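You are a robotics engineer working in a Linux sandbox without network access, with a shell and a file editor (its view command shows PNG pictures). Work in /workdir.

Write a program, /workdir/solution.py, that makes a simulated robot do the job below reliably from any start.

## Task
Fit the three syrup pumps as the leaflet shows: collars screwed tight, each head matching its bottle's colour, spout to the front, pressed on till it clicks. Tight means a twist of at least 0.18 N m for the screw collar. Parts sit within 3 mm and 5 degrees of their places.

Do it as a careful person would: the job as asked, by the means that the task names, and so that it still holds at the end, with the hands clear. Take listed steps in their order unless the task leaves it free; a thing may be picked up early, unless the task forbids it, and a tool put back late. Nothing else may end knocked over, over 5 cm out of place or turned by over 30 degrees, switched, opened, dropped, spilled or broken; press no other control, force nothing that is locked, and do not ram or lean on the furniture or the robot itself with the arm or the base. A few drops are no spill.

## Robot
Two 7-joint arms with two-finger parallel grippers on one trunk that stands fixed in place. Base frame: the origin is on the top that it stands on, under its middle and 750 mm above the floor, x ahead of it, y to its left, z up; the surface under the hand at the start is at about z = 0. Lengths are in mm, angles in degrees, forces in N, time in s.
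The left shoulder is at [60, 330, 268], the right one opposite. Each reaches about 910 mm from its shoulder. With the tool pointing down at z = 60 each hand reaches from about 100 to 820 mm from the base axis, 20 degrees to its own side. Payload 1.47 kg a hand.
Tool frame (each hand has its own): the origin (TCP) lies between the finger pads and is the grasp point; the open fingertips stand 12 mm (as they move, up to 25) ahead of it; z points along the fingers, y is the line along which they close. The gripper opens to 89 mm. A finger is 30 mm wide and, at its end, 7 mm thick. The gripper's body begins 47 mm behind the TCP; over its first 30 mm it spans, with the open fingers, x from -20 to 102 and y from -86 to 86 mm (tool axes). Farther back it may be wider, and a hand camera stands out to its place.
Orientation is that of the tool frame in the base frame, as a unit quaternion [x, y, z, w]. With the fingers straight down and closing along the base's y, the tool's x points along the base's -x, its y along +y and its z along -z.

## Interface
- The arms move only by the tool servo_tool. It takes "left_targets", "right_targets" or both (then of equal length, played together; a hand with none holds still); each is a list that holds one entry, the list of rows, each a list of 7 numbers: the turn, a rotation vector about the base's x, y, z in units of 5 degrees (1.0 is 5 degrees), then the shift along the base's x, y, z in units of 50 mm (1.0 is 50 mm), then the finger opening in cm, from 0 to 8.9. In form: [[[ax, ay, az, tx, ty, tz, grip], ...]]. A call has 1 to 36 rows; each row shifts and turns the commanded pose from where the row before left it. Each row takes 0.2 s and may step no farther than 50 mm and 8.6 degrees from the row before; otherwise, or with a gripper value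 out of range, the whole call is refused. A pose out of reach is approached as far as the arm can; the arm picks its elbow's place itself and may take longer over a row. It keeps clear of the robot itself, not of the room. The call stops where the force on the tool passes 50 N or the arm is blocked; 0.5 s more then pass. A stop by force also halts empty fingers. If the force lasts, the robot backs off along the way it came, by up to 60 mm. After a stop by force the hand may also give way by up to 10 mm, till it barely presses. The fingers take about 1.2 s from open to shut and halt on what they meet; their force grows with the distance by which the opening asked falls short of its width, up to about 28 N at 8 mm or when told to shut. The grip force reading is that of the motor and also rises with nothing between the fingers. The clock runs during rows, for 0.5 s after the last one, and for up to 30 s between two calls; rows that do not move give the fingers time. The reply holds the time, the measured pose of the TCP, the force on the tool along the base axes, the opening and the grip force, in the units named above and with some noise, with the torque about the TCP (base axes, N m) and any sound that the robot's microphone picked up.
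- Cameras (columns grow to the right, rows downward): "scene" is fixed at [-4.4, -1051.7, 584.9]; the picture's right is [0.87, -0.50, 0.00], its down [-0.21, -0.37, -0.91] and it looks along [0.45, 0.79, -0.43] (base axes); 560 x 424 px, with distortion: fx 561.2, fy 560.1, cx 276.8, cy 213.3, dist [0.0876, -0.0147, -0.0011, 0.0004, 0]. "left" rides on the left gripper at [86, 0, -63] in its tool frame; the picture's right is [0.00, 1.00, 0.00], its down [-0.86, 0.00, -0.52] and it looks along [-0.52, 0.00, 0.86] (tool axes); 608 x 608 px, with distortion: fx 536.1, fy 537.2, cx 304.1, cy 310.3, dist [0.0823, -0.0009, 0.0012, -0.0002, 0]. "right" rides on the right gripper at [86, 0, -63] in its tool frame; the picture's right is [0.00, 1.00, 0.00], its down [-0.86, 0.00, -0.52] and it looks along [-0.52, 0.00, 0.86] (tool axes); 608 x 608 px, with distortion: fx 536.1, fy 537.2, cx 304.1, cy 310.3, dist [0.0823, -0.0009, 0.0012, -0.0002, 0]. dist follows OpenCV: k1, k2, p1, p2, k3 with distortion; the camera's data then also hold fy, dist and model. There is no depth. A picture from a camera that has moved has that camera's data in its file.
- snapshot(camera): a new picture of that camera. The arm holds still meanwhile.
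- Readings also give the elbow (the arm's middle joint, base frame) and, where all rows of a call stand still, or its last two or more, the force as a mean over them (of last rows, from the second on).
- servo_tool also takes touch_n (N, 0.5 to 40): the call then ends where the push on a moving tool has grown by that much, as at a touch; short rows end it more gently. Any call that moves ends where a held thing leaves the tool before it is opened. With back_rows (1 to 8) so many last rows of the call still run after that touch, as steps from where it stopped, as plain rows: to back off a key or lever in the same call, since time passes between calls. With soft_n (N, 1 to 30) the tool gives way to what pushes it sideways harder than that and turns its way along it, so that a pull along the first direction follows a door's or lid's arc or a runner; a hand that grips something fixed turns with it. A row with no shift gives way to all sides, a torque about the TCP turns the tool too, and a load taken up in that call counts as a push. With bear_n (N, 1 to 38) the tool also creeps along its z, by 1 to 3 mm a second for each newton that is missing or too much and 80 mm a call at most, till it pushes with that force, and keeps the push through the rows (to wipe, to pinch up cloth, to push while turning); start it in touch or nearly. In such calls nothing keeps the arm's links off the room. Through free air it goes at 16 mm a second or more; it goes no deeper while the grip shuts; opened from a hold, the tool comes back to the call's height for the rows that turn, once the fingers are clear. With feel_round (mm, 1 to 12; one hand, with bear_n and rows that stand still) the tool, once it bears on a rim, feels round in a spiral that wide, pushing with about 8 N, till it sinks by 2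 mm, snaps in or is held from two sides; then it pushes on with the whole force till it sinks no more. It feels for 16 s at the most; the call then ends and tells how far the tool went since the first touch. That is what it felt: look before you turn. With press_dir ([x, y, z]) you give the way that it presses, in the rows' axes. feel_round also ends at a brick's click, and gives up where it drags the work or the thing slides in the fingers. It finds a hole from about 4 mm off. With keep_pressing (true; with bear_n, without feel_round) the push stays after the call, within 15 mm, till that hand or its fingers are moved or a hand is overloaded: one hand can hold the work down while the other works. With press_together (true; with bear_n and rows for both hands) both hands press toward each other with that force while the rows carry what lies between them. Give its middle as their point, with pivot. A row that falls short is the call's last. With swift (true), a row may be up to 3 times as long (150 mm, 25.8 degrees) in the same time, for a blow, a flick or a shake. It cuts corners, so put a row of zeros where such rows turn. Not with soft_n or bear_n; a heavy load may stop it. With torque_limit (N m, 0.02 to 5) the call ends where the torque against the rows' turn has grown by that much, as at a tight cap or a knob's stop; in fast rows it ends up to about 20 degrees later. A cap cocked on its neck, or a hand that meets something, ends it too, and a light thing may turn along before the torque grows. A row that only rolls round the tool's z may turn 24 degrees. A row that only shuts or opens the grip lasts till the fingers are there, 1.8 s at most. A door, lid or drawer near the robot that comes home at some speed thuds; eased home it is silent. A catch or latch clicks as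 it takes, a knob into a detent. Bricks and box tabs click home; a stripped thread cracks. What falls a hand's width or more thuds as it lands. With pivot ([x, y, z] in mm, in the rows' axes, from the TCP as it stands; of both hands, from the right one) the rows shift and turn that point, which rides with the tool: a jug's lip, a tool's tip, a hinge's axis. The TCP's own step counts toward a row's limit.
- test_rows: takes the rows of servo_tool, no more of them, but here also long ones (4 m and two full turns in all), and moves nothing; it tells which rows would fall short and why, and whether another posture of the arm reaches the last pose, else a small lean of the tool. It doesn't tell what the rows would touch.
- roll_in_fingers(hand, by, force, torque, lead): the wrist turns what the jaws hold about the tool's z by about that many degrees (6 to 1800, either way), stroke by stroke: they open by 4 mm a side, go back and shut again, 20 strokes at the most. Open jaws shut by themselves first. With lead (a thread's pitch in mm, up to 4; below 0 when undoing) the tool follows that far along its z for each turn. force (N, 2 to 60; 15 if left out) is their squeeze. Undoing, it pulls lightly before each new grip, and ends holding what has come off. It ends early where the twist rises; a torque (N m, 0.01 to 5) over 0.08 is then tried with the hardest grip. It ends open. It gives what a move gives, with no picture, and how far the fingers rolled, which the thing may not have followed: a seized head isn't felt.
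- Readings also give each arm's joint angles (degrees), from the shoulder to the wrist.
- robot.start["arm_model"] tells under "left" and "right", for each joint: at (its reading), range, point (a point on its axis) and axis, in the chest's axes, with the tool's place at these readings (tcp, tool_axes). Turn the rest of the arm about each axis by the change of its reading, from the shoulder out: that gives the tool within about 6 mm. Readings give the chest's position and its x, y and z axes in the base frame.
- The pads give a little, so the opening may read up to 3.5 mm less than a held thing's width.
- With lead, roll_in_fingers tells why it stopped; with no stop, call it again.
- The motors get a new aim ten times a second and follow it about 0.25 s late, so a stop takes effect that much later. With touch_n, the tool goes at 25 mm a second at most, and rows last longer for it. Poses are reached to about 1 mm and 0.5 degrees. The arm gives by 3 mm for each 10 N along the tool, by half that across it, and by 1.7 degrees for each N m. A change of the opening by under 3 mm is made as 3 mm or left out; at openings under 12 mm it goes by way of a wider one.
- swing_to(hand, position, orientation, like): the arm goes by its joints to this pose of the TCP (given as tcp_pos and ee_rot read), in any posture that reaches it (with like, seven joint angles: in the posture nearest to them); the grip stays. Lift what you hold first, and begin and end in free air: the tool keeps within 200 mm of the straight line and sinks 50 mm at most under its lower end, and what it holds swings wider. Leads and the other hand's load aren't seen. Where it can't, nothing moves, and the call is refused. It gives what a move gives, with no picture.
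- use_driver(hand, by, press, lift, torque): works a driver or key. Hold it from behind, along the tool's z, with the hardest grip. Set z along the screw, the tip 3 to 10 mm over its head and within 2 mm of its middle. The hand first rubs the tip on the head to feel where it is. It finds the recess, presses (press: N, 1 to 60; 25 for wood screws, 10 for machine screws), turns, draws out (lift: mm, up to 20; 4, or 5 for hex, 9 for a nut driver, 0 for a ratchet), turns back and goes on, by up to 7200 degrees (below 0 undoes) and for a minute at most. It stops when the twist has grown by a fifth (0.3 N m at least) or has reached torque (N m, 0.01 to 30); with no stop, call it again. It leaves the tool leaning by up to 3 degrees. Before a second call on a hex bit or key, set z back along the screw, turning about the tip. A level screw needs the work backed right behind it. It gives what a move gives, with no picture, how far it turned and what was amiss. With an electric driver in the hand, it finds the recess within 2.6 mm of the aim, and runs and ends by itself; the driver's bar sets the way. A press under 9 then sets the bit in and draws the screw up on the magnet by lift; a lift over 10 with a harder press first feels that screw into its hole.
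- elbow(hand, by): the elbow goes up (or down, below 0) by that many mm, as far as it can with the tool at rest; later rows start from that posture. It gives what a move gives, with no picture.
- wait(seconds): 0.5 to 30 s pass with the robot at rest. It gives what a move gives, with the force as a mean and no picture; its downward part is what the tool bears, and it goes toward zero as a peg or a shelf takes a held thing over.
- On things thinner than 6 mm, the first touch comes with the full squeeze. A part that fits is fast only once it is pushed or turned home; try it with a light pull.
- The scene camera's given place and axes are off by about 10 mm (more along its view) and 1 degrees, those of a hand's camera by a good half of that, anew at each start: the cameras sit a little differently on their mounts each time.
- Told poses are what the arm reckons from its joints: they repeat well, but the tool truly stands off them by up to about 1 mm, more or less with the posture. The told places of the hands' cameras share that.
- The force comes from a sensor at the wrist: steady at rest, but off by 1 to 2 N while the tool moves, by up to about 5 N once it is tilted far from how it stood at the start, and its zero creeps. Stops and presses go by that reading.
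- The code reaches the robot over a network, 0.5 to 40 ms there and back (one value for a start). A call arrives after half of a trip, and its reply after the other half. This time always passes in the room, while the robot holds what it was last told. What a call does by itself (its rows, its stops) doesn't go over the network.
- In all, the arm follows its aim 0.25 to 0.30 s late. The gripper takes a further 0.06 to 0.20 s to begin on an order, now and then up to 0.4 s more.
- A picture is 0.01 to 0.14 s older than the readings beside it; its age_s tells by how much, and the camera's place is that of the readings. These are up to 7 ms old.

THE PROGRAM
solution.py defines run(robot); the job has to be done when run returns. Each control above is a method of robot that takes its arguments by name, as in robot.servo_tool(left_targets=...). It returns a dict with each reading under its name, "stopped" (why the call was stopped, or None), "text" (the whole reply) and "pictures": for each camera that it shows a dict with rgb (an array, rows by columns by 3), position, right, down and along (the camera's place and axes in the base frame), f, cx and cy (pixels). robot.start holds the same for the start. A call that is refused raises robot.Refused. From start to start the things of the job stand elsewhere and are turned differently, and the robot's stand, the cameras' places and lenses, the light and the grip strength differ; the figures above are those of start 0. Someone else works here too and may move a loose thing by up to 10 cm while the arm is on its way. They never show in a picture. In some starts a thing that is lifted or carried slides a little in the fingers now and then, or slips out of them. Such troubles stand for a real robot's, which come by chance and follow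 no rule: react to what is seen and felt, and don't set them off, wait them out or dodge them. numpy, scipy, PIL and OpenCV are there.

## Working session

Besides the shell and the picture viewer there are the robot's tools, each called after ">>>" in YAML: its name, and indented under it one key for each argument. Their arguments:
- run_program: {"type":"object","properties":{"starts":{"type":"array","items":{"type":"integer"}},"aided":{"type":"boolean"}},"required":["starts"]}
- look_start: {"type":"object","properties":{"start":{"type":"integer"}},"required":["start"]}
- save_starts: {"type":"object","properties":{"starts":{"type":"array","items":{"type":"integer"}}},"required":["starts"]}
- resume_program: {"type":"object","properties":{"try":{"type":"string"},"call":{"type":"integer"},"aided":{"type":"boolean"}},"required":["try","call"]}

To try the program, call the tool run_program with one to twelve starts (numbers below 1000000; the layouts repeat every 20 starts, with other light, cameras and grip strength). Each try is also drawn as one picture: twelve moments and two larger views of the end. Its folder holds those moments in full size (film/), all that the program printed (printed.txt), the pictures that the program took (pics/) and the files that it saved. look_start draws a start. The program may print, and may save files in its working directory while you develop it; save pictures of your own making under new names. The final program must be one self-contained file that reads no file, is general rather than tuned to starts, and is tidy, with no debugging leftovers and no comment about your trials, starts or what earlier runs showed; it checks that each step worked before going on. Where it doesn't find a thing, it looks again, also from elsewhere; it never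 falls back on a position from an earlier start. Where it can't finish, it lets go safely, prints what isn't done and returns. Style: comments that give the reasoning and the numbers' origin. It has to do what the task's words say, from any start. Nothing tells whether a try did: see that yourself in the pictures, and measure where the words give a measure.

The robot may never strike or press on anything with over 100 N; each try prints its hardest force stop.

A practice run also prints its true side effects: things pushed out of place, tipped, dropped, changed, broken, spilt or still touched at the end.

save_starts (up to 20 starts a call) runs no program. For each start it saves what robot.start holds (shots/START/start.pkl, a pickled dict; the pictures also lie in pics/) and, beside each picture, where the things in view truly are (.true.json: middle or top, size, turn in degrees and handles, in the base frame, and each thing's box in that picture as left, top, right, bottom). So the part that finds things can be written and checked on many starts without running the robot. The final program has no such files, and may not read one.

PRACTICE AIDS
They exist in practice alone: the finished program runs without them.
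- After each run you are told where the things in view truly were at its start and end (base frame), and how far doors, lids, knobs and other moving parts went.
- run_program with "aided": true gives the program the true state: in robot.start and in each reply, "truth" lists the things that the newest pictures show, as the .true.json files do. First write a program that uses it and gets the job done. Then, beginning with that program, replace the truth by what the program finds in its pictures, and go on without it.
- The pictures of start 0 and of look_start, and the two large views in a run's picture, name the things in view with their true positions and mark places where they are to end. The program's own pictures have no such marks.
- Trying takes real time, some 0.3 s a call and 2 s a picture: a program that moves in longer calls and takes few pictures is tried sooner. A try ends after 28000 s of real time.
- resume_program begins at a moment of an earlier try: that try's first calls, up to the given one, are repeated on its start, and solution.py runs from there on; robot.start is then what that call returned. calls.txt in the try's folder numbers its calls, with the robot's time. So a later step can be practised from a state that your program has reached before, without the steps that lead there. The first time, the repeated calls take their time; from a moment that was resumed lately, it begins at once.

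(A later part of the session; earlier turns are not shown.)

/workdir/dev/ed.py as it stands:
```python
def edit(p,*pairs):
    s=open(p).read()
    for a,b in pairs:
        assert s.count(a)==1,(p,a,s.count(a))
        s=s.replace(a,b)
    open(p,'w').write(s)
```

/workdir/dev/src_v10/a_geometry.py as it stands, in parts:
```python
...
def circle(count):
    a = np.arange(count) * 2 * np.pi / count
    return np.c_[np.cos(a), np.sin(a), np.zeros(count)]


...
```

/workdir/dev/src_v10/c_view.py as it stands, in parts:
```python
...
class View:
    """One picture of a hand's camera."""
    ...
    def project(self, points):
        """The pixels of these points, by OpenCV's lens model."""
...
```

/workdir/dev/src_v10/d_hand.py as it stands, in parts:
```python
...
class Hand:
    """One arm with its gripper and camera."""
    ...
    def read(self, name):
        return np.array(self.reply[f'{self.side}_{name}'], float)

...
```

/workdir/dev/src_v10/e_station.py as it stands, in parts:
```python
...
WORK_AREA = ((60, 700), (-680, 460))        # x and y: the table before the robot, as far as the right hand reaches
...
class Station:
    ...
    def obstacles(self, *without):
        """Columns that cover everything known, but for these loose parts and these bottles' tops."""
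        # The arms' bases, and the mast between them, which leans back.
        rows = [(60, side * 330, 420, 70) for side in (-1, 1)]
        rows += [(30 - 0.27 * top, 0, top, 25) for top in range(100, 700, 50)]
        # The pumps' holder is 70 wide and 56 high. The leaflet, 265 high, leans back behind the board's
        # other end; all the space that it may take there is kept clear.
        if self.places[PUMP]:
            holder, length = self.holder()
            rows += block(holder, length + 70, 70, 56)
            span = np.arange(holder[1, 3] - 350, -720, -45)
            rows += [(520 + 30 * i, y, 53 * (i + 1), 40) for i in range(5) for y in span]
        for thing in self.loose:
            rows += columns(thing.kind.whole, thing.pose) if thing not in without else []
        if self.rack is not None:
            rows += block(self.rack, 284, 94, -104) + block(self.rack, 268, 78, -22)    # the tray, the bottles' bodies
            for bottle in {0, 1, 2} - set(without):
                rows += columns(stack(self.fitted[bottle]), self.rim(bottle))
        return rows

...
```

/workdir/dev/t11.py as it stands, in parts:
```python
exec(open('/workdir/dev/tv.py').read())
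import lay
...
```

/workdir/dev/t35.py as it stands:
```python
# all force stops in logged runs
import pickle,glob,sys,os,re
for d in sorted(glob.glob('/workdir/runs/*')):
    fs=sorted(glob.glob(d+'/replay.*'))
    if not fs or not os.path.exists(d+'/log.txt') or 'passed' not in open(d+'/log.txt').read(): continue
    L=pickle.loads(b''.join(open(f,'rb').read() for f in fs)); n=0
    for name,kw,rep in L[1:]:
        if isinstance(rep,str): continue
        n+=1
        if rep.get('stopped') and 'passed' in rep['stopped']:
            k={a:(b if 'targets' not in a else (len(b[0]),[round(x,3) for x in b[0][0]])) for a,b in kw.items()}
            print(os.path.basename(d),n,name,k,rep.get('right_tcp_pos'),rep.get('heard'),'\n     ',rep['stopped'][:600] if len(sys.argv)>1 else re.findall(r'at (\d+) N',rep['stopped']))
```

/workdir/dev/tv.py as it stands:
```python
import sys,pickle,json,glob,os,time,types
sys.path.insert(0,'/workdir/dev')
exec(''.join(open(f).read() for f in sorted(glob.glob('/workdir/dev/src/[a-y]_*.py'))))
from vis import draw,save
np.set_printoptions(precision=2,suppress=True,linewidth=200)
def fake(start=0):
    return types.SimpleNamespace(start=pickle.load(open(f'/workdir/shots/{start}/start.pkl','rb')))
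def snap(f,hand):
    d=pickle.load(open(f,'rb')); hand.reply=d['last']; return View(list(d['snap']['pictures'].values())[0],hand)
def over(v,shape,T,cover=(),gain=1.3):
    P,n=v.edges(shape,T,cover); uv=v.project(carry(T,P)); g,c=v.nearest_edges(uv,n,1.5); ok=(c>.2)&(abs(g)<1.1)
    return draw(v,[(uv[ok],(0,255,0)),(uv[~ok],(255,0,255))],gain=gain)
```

View /workdir/dev/m.png

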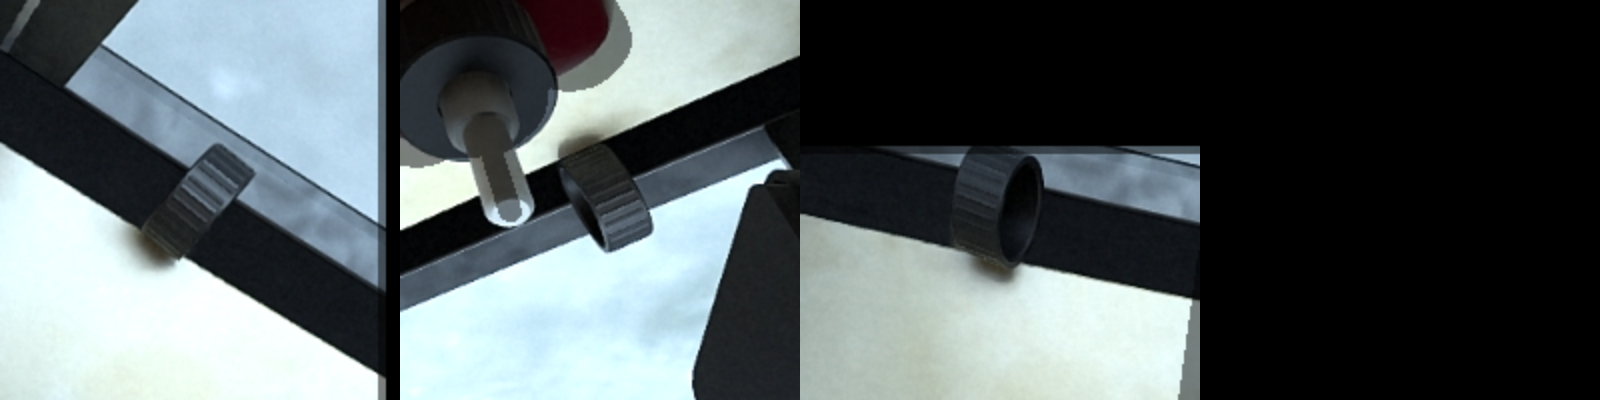

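```bash
cd /workdir/dev && export OMP_NUM_THREADS=1 && cat > t42.py <<'E'
exec(open('/workdir/dev/tv.py').read())
ims=[]
for s in range(20):
    r=fake(s); h=Hand(r,'left'); v=View(r.start['pictures']['left'],h); im=np.uint8((v.rgb*1.2).clip(0,255)).copy()
    for x,c in ((650,(0,255,0)),(700,(255,0,0)),(750,(0,0,255))):
        P=v.project(np.array([(x,y,0) for y in range(-300,400,10)],float)).astype(np.int32)
        for p in P: cv2.circle(im,tuple(p.tolist()),3,c,-1)
    cv2.putText(im,str(s),(10,40),0,1.4,(255,255,0),3); ims.append(cv2.resize(im,(304,304),interpolation=cv2.INTER_AREA))
cv2.imwrite('m.png',np.vstack([np.hstack(ims[i:i+5]) for i in range(0,20,5)])[...,::-1])
E
python3 t42.py
```

```text
(no output)
```

View /workdir/dev/m.png

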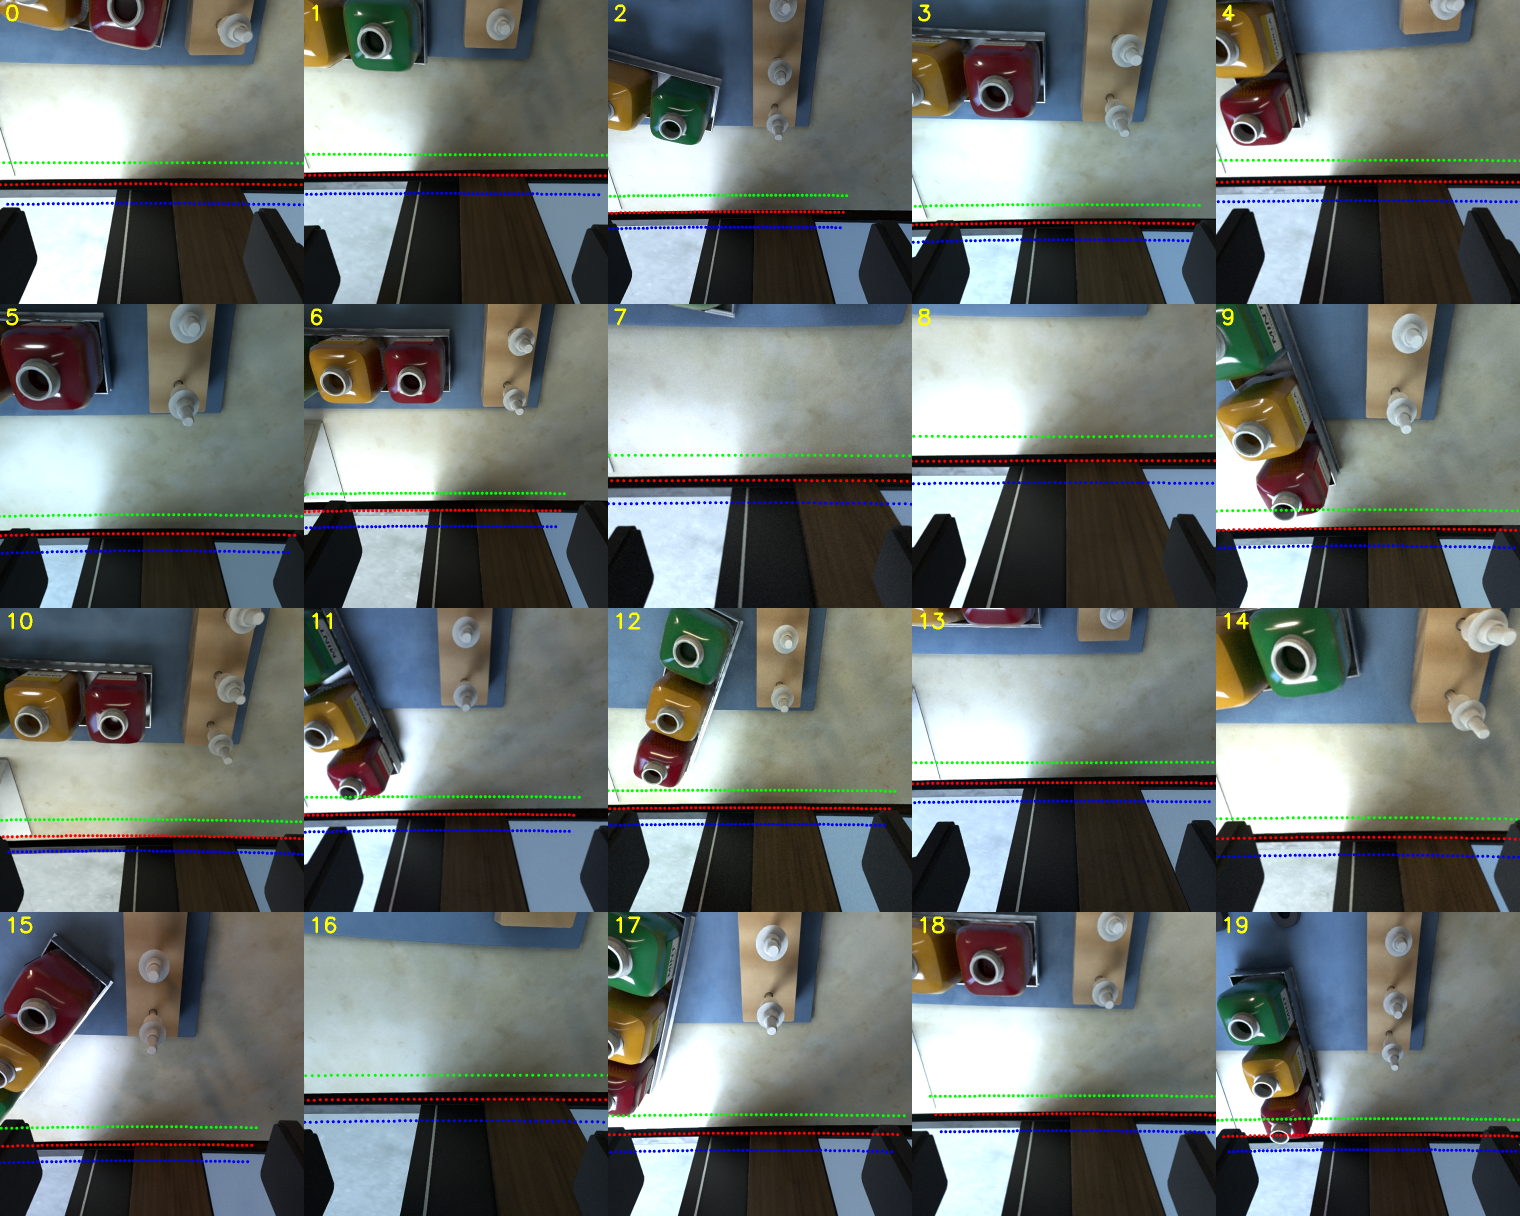

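```bash
cd /workdir/dev && export OMP_NUM_THREADS=1 OPENBLAS_NUM_THREADS=1
(python3 t11.py 0 1 2 3 4 5 6 7 8 9 > o1.txt 2>&1 & python3 t11.py 10 11 12 13 14 15 16 17 18 19 > o2.txt 2>&1; wait); cat o1.txt o2.txt | sed 's/  [0-9.]*s / /' > before.txt
python3 - <<'E'
from ed import edit
edit('src/e_station.py',
('''        # The arms' bases, and the mast between them, which leans back.
        rows = [(60, side * 330, 420, 70) for side in (-1, 1)]
        rows += [(30 - 0.27 * top, 0, top, 25) for top in range(100, 700, 50)]
''','''        # The arms' bases; the mast between them, which leans back; and the window just behind the table.
        rows = [(60, side * 330, 420, 70) for side in (-1, 1)]
        rows += [(30 - 0.27 * top, 0, top, 25) for top in range(100, 700, 50)]
        rows += [(WORK_AREA[0][1] + 45, y, 1000, 45) for y in range(*WORK_AREA[1], 45)]
'''))
E
(python3 t11.py 0 1 2 3 4 5 6 7 8 9 > o1.txt 2>&1 & python3 t11.py 10 11 12 13 14 15 16 17 18 19 > o2.txt 2>&1; wait); cat o1.txt o2.txt | sed 's/  [0-9.]*s / /' > after.txt; wc -l before.txt; diff before.txt after.txt && echo same; ./make.sh x_slip.py
```

```text
200 before.txt
same
1688 ../solution.py
```

>>> run_program:
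  starts: [241,243,249,250,254,259]
  aided: true

```text
start 241: the program ran to its end; ended at 3307 s after 1504 calls; force stops 1, the hardest at 50 N; side effects: none; picture: runs/042_start241/film.png
truly, at the start (base frame, mm): syrup rack middle [420.0, -102.0, 76.0], turned 87.0 degrees; syrup pump middle [267.0, 135.0, 92.0], turned -92.0 degrees; syrup pump middle [337.0, 132.0, 92.0], turned -92.0 degrees; syrup pump middle [407.0, 130.0, 92.0], turned -92.0 degrees; screw collar middle [253.0, -15.0, 18.0], turned -1.0 degrees; pump head middle [304.0, -328.0, 21.0], turned -72.0 degrees; screw collar middle [235.0, -95.0, 18.0], turned -92.0 degrees; pump head middle [214.0, -308.0, 21.0], turned -127.0 degrees; screw collar middle [233.0, -175.0, 18.0], turned -92.0 degrees; pump head middle [403.0, -341.0, 21.0], turned -32.0 degrees; pump holder middle [337.0, 132.0, 36.0], turned -92.0 degrees; short blue board middle [310.0, -97.0, 4.0], turned -92.0 degrees
truly, at the end (base frame, mm): syrup rack middle [421.0, -102.0, 76.0], turned 87.0 degrees; syrup pump middle [425.0, -8.0, 105.0], turned -95.0 degrees; syrup pump middle [417.0, -197.0, 105.0], turned -87.0 degrees; syrup pump middle [421.0, -102.0, 105.0], turned -99.0 degrees; screw collar middle [421.0, -102.0, 140.0], turned -68.0 degrees; pump head middle [435.0, -198.0, 186.0], turned 86.0 degrees; screw collar middle [416.0, -197.0, 140.0], turned -100.0 degrees; pump head middle [108.0, -251.0, 13.0], turned 10.0 degrees; screw collar middle [425.0, -7.0, 140.0], turned -22.0 degrees; pump head middle [444.0, -9.0, 186.0], turned 87.0 degrees; leaflet middle [585.0, -420.0, 133.0], turned -90.0 degrees; short blue board middle [311.0, -97.0, 4.0], turned -92.0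 degrees
Red bottle: TEST the part slipped out of the fingers.
Yellow bottle: TEST the part slipped out of the fingers.
Yellow bottle: TEST the part slipped out of the fingers.
Green bottle: TEST the part slipped out of the fingers.
Green bottle: the collar had to be laid down elsewhere first.
Yellow bottle: TEST the part slipped out of the fingers.
Yellow bottle: the part slipped out of the fingers.
Yellow bottle: no head is seen where the hand can take it.
Yellow bottle: no head is seen where the hand can take it.
Yellow bottle: no head is seen where the hand can take it.
Yellow bottle: no head is seen where the hand can take it.
Yellow bottle: no head is seen where the hand can take it.
Yellow bottle: no head is seen where the hand can take it.
Yellow bottle: no head is seen where the hand can take it.
Yellow bottle: no head is seen where the hand can take it.
Yellow bottle: no head is seen where the hand can take it.
Yellow bottle: no head is seen where the hand can take it.
Yellow bottle: no head is seen where the hand can take it.
Yellow bottle: no head is seen where the hand can take it.
Yellow bottle: no head is seen where the hand can take it.
Yellow bottle: no head is seen where the hand can take it.
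Yellow bottle: no head is seen where the hand can take it.
Yellow bottle: no head is seen where the hand can take it.
Yellow bottle: no head is seen where the hand can take it.
Yellow bottle: no head is seen where the hand can take it.
Not done on the yellow bottle: head.

start 243: the program ran to its end; ended at 2088 s after 1056 calls; force stops 0; side effects: none; picture: runs/042_start243/film.png
truly, at the start (base frame, mm): syrup rack middle [376.0, -50.0, 76.0], turned -91.0 degrees; syrup pump middle [265.0, 182.0, 92.0], turned -91.0 degrees; syrup pump middle [335.0, 181.0, 92.0], turned -91.0 degrees; syrup pump middle [405.0, 180.0, 92.0], turned -91.0 degrees; screw collar middle [237.0, 33.0, 18.0], turned -91.0 degrees; pump head middle [307.0, -280.0, 21.0], turned -71.0 degrees; screw collar middle [236.0, -47.0, 18.0], turned -91.0 degrees; pump head middle [218.0, -261.0, 21.0], turned -126.0 degrees; screw collar middle [236.0, -110.0, 18.0], turned -112.0 degrees; pump head middle [407.0, -291.0, 21.0], turned -31.0 degrees; pump holder middle [335.0, 181.0, 36.0], turned -91.0 degrees; short blue board middle [311.0, -48.0, 4.0], turned -91.0 degrees; leaflet middle [585.0, -370.0, 133.0], turned -90.0 degrees
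truly, at the end (base frame, mm): syrup rack middle [376.0, -49.0, 76.0], turned -91.0 degrees; syrup pump middle [377.0, 45.0, 105.0], turned -110.0 degrees; syrup pump middle [376.0, -50.0, 105.0], turned -168.0 degrees; syrup pump middle [374.0, -145.0, 105.0], turned -102.0 degrees; screw collar middle [374.0, -144.0, 140.0], turned -84.0 degrees; pump head middle [359.0, 46.0, 186.0], turned -91.0 degrees; screw collar middle [376.0, -49.0, 140.0], turned -96.0 degrees; pump head middle [357.0, -49.0, 186.0], turned -93.0 degrees; screw collar middle [377.0, 46.0, 140.0], turned -61.0 degrees; pump head middle [355.0, -144.0, 186.0], turned -93.0 degrees; short blue board middle [311.0, -48.0, 4.0], turned -91.0 degrees; leaflet middle [585.0, -370.0, 133.0], turned -90.0 degrees; pump holder middle [335.0, 181.0, 36.0], turned -91.0 degrees
Red bottle: TEST the part slipped out of the fingers.
Yellow bottle: TEST the part slipped out of the fingers.
Yellow bottle: TEST the part slipped out of the fingers.
Green bottle: TEST the part slipped out of the fingers.
Yellow bottle: TEST the part slipped out of the fingers.
Yellow bottle: the head had to be laid down elsewhere first.
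Yellow bottle: the head had to be laid down elsewhere first.

start 249: the program ran to its end; ended at 1939 s after 979 calls; force stops 2, the hardest at 50 N; side effects: none; picture: runs/042_start249/film.png
truly, at the start (base frame, mm): syrup rack middle [429.0, -32.0, 74.0], turned -168.0 degrees; syrup pump middle [260.0, 127.0, 92.0], turned -92.0 degrees; syrup pump middle [330.0, 125.0, 92.0], turned -92.0 degrees; syrup pump middle [400.0, 123.0, 92.0], turned -92.0 degrees; screw collar middle [231.0, -22.0, 18.0], turned -92.0 degrees; pump head middle [297.0, -335.0, 21.0], turned -72.0 degrees; screw collar middle [228.0, -102.0, 18.0], turned -92.0 degrees; pump head middle [208.0, -315.0, 21.0], turned -127.0 degrees; screw collar middle [226.0, -182.0, 18.0], turned -92.0 degrees; pump head middle [397.0, -348.0, 21.0], turned -32.0 degrees; pump holder middle [330.0, 125.0, 36.0], turned -92.0 degrees; short blue board middle [303.0, -104.0, 4.0], turned -92.0 degrees; leaflet middle [581.0, -406.0, 133.0], turned -92.0 degrees
truly, at the end (base frame, mm): syrup rack middle [431.0, -31.0, 74.0], turned -168.0 degrees; syrup pump middle [338.0, -51.0, 105.0], turned -95.0 degrees; syrup pump middle [524.0, -11.0, 102.0], turned -112.0 degrees; syrup pump middle [432.0, -31.0, 103.0], turned -63.0 degrees; screw collar middle [432.0, -31.0, 138.0], turned -153.0 degrees; pump head middle [522.0, 7.0, 183.0], turned -169.0 degrees; screw collar middle [339.0, -51.0, 139.0], turned -167.0 degrees; pump head middle [429.0, -12.0, 184.0], turned -169.0 degrees; screw collar middle [525.0, -12.0, 136.0], turned -57.0 degrees; pump head middle [336.0, -32.0, 186.0], turned -168.0 degrees; short blue board middle [303.0, -104.0, 4.0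], turned -92.0 degrees; pump holder middle [330.0, 126.0, 36.0], turned -92.0 degrees
Red bottle: TEST the part slipped out of the fingers.
Yellow bottle: TEST the part slipped out of the fingers.
Yellow bottle: the collar is not as it was seen.
Yellow bottle: TEST the part slipped out of the fingers.
Green bottle: TEST the part slipped out of the fingers.
Yellow bottle: TEST the part slipped out of the fingers.
Yellow bottle: the head is not as it was seen.
Yellow bottle: the head had to be laid down elsewhere first.

start 250: the program ran to its end; ended at 1631 s after 809 calls; force stops 1, the hardest at 50 N; side effects: none; picture: runs/042_start250/film.png
truly, at the start (base frame, mm): syrup rack middle [361.0, -102.0, 76.0], turned -92.0 degrees; syrup pump middle [322.0, 130.0, 92.0], turned -92.0 degrees; syrup pump middle [392.0, 128.0, 92.0], turned -92.0 degrees; screw collar middle [223.0, -18.0, 18.0], turned -92.0 degrees; pump head middle [289.0, -331.0, 21.0], turned -72.0 degrees; screw collar middle [221.0, -98.0, 18.0], turned -92.0 degrees; pump head middle [200.0, -311.0, 21.0], turned -127.0 degrees; screw collar middle [218.0, -178.0, 18.0], turned -92.0 degrees; pump head middle [389.0, -344.0, 21.0], turned -32.0 degrees; pump holder middle [322.0, 130.0, 36.0], turned -92.0 degrees; short blue board middle [296.0, -100.0, 4.0], turned -92.0 degrees
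truly, at the end (base frame, mm): syrup rack middle [361.0, -101.0, 76.0], turned -92.0 degrees; syrup pump middle [358.0, -196.0, 105.0], turned -103.0 degrees; syrup pump middle [361.0, -101.0, 105.0], turned -65.0 degrees; syrup pump middle [363.0, -5.0, 105.0], turned -104.0 degrees; screw collar middle [358.0, -196.0, 140.0], turned -102.0 degrees; pump head middle [345.0, -5.0, 186.0], turned -92.0 degrees; screw collar middle [364.0, -6.0, 140.0], turned -114.0 degrees; pump head middle [342.0, -100.0, 186.0], turned -91.0 degrees; screw collar middle [361.0, -101.0, 140.0], turned -83.0 degrees; pump head middle [339.0, -195.0, 186.0], turned -93.0 degrees; short blue board middle [296.0, -99.0, 4.0], turned -92.0 degrees; leaflet middle [582.0, -431.0, 133.0], turned -90.0 degrees; pump holder middle [322.0, 130.0, 36.0], turned -92.0 degrees
Yellow bottle: TEST the part slipped out of the fingers.
Yellow bottle: TEST the part slipped out of the fingers.
Green bottle: TEST the part slipped out of the fingers.
Yellow bottle: TEST the part slipped out of the fingers.

start 254: the program ran to its end; ended at 1900 s after 959 calls; force stops 1, the hardest at 50 N; side effects: none; picture: runs/042_start254/film.png
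truly, at the start (base frame, mm): syrup rack middle [370.0, -121.0, 76.0], turned 99.0 degrees; syrup pump middle [265.0, 130.0, 92.0], turned -90.0 degrees; syrup pump middle [335.0, 130.0, 92.0], turned -90.0 degrees; syrup pump middle [405.0, 130.0, 92.0], turned -90.0 degrees; screw collar middle [240.0, -20.0, 18.0], turned -90.0 degrees; pump head middle [329.0, -340.0, 21.0], turned 119.0 degrees; screw collar middle [248.0, -148.0, 18.0], turned 157.0 degrees; pump head middle [226.0, -314.0, 21.0], turned -125.0 degrees; screw collar middle [228.0, -227.0, 18.0], turned 140.0 degrees; pump head middle [416.0, -341.0, 21.0], turned -30.0 degrees; leaflet middle [582.0, -421.0, 133.0], turned -89.0 degrees; pump holder middle [335.0, 130.0, 36.0], turned -90.0 degrees; short blue board middle [315.0, -100.0, 4.0], turned -90.0 degrees
truly, at the end (base frame, mm): syrup rack middle [370.0, -121.0, 76.0], turned 99.0 degrees; syrup pump middle [355.0, -27.0, 105.0], turned -97.0 degrees; syrup pump middle [385.0, -214.0, 105.0], turned -67.0 degrees; syrup pump middle [370.0, -121.0, 105.0], turned -92.0 degrees; screw collar middle [370.0, -121.0, 140.0], turned -176.0 degrees; pump head middle [404.0, -211.0, 186.0], turned 100.0 degrees; screw collar middle [385.0, -215.0, 140.0], turned 122.0 degrees; pump head middle [388.0, -118.0, 186.0], turned 99.0 degrees; screw collar middle [355.0, -27.0, 140.0], turned 50.0 degrees; pump head middle [374.0, -24.0, 187.0], turned 99.0 degrees; short blue board middle [315.0, -100.0, 4.0], turned -90.0 degrees; pump holder middle [335.0, 130.0, 36.0], turned -90.0 degrees
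Red bottle: TEST the part slipped out of the fingers.
Yellow bottle: TEST the part slipped out of the fingers.
Yellow bottle: TEST the part slipped out of the fingers.
Green bottle: TEST the part slipped out of the fingers.
Yellow bottle: TEST the part slipped out of the fingers.
Yellow bottle: the head is not as it was seen.
Yellow bottle: the head is not as it was seen.
Green bottle: TEST the part slipped out of the fingers.

start 259: the program ran to its end; ended at 2260 s after 1117 calls; force stops 0; side effects: none; picture: runs/042_start259/film.png
truly, at the start (base frame, mm): syrup rack middle [463.0, -115.0, 74.0], turned -175.0 degrees; syrup pump middle [268.0, 74.0, 92.0], turned -90.0 degrees; syrup pump middle [338.0, 73.0, 92.0], turned -90.0 degrees; syrup pump middle [408.0, 73.0, 92.0], turned -90.0 degrees; screw collar middle [242.0, -76.0, 18.0], turned -90.0 degrees; pump head middle [316.0, -388.0, 21.0], turned -70.0 degrees; screw collar middle [250.0, -179.0, 18.0], turned -38.0 degrees; pump head middle [226.0, -370.0, 21.0], turned -125.0 degrees; screw collar middle [232.0, -288.0, 18.0], turned 180.0 degrees; pump head middle [416.0, -398.0, 21.0], turned -30.0 degrees; pump holder middle [338.0, 73.0, 36.0], turned -90.0 degrees; leaflet middle [585.0, -470.0, 133.0], turned -90.0 degrees; short blue board middle [317.0, -157.0, 4.0], turned -90.0 degrees
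truly, at the end (base frame, mm): syrup rack middle [464.0, -115.0, 74.0], turned -177.0 degrees; syrup pump middle [369.0, -121.0, 105.0], turned -88.0 degrees; syrup pump middle [464.0, -115.0, 103.0], turned -127.0 degrees; syrup pump middle [559.0, -110.0, 101.0], turned -84.0 degrees; screw collar middle [559.0, -110.0, 136.0], turned -108.0 degrees; pump head middle [559.0, -91.0, 182.0], turned -177.0 degrees; screw collar middle [465.0, -115.0, 138.0], turned -55.0 degrees; pump head middle [464.0, -96.0, 184.0], turned -176.0 degrees; screw collar middle [370.0, -121.0, 139.0], turned -34.0 degrees; pump head middle [369.0, -102.0, 185.0], turned -176.0 degrees; short blue board middle [317.0, -156.0, 4.0], turned -90.0 degrees; pump holder middle [338.0, 73.0, 36.0], turned -90.0 degrees
Red bottle: TEST the part slipped out of the fingers.
Yellow bottle: TEST the part slipped out of the fingers.
Yellow bottle: the collar is not as it was seen.
Yellow bottle: TEST the part slipped out of the fingers.
Green bottle: TEST the part slipped out of the fingers.
Green bottle: the collar had to be laid down elsewhere first.
Yellow bottle: TEST the part slipped out of the fingers.
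Yellow bottle: the head is not as it was seen.
Yellow bottle: the head had to be laid down elsewhere first.
Green bottle: the part slipped out of the fingers.
```

```bash
cd /workdir; cp dev/final_v2.py solution.py; n=$(grep -n "no head is seen" runs/042_start241/log.txt | head -1 | cut -d: -f1); sed -n "1,$((n+200))p" runs/042_start241/log.txt | grep "DROP\|>>>\|SURVEY\|TRUE\|^\[.*\]      \(collar\|head\|pump\)\|PICKED\|SET DOWN\|CARRIED\|left the tool" | tail -32 | cut -c1-220; python3 dev/t35.py x 2>/dev/null | grep 042 | cut -c1-200
```

```text
[1028.6| 1738]      head 1 [ 229.93 -320.02   34.41] tilt 0.0 yaw 142.8 s 0.82 n 6
[1028.6| 1738]      head 2 [ 413.91 -324.88   34.56] tilt 0.0 yaw -122.2 s 0.78 n 6
[1028.6| 1738]      head 0 [ 321.54 -322.31   34.11] tilt 0.0 yaw -161.4 s 0.77 n 6
[1028.6| 1738]      collar None [249.58 -22.74  27.04] tilt 91.0 yaw 20.2 s 0.91 n 0
[1028.6| 1738]    TRUE screw collar [241.0, -25.0, 28.0] -71.0 90
[1082.2| 1790] PICKED collar None [248.23 -22.2   27.25] tilt 89.5 yaw -161.3 s 0.91 n 0 w 38.1 tool z [-0.15 -0.06 -0.99] [ 50.6  -4.8   5.8 143.3   7.9  49.5  30.9]
[1277.4| 2237] PICKED head 0 [ 321.28 -321.24   33.98] tilt 0.7 yaw -160.8 s 0.77 n 6 w 27.5 tool z [-0.01 -0.   -1.  ] [  2.6 -30.1  -0.6 167.1  -0.8  43.9 143.4]
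[1391.8| 2473] PICKED head 1 [ 229.39 -319.43   33.53] tilt 0.3 yaw 143.1 s 0.82 n 6 w 27.5 tool z [-0.22  0.34 -0.91] [ -18.   -35.7    0.9  170.    17.    65.6 -150.4]
[1393.0| 2475] DROP head [ 233.4 -326.3  125.8]
[1397.2| 2480] >>> Yellow bottle: TEST the part slipped out of the fingers.
[1464.1| 2654] SURVEY rack [ 420.09 -101.96  142.62] [ 0.21  0.45 87.6 ] fitted [3, 2, 2]
[1464.1| 2654]      head 2 [ 414.23 -324.87   34.88] tilt 0.0 yaw -121.9 s 0.80 n 5
[1464.1| 2654]      head 1 [ 302.81 -375.98   24.16] tilt 76.9 yaw -95.4 s 0.78 n 0
[1464.1| 2654]    TRUE pump head [313.0, -393.0, 14.0] -64.0 77
[1516.5| 2716] PICKED head 1 [ 301.87 -375.07   23.11] tilt 77.8 yaw -95.2 s 0.78 n 0 w 20.8 tool z [ 0.14 -0.02 -0.99] [ -9.7 -34.2   0.  173.1   0.7  33.1 -10.1]
[1522.4| 2727]   call 704 swing_to heard thud stopped stopped (right hand): the held thing left the tool; the comm [207.7, -181.6, 281.7] [-0.5, -0.6, 0.1] w 0.0  
[1522.4| 2727] >>> Yellow bottle: the part slipped out of the fingers.
[1593.8| 2878] SURVEY rack [ 419.94 -101.82  142.54] [ 0.16  0.52 87.52] fitted [3, 2, 2]
[1593.8| 2878]      head 2 [ 413.96 -324.88   34.29] tilt 0.0 yaw -122.0 s 0.79 n 5
[1593.8| 2878]      head 1 [ 111.65 -270.3     0.53] tilt 179.3 yaw 100.7 s 0.85 n 0
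[1593.8| 2878]    TRUE pump head [108.0, -251.0, 13.0] 10.0 180
[1593.8| 2899] >>> Yellow bottle: no head is seen where the hand can take it.
[1687.9| 3071] SURVEY rack [ 420.03 -102.01  142.59] [ 0.28  0.53 87.59] fitted [3, 2, 2]
[1687.9| 3071]      head 2 [ 414.19 -324.9    34.53] tilt 0.0 yaw -122.1 s 0.79 n 5
[1687.9| 3071]      head 1 [ 111.84 -270.4     0.61] tilt 179.3 yaw 100.9 s 0.83 n 0
[1687.9| 3071]    TRUE pump head [108.0, -251.0, 13.0] 10.0 180
[1687.9| 3086] >>> Yellow bottle: no head is seen where the hand can take it.
[1782.9| 3244] SURVEY rack [ 419.95 -102.09  142.48] [ 0.28  0.47 87.59] fitted [3, 2, 2]
[1782.9| 3244]      head 2 [ 414.03 -324.93   34.57] tilt 0.0 yaw -121.9 s 0.82 n 6
[1782.9| 3244]      head 1 [ 111.65 -270.48    0.35] tilt 179.2 yaw 100.6 s 0.84 n 0
[1782.9| 3244]    TRUE pump head [108.0, -251.0, 13.0] 10.0 180
[1782.9| 3257] >>> Yellow bottle: no head is seen where the hand can take it.
042_start241 614 servo_tool {'right_targets': (4, [-0.0, 0.0, -0.0, -0.011, -0.005, -0.04, 0.0])} [415.3, -197.0, 222.6] snap 
042_start249 885 servo_tool {'right_targets': (4, [-0.0, -0.0, -0.0, -0.01, -0.007, -0.04, 0.0])} [432.4, -32.2, 221.6] snap 
042_start249 969 servo_tool {'right_targets': (4, [0.0, -0.0, -0.0, -0.011, -0.011, -0.04, 0.0])} [339.8, -52.2, 222.9] snap 
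042_start250 694 servo_tool {'right_targets': (4, [0.0, 0.0, -0.0, -0.007, -0.007, -0.04, 0.0])} [359.5, -101.3, 223.7] snap 
042_start254 598 servo_tool {'right_targets': (4, [0.0, -0.0, -0.0, -0.015, -0.005, -0.04, 0.0])} [384.3, -215.1, 223.0] snap 
```

```bash
cd /workdir/dev && cat make.sh && ./make.sh final && cp ../solution.py final_v3.py && diff final_v2.py final_v3.py; wc -l ../solution.py; ls /workdir
```

```text
#!/bin/bash
# make.sh [extra.py]: practice build; make.sh final: the clean program
cd /workdir/dev
if [ "$1" = final ]; then cat src/[a-y]_*.py > ../solution.py; else cat src/[a-y]_*.py hooks.py $1 > ../solution.py; fi
python3 -m py_compile ../solution.py && rm -rf ../__pycache__ && wc -l ../solution.py
1549 ../solution.py
793c793
<         # The arms' bases, and the mast between them, which leans back.
---
>         # The arms' bases; the mast between them, which leans back; and the window just behind the table.
795a796
>         rows += [(WORK_AREA[0][1] + 45, y, 1000, 45) for y in range(*WORK_AREA[1], 45)]
1330c1331
<         zero, unloaded = hand.force, hand.read('moment')
---
>         unloaded = hand.read('moment')
1549 ../solution.py
dev
pics
runs
shots
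solution.py
start0
```

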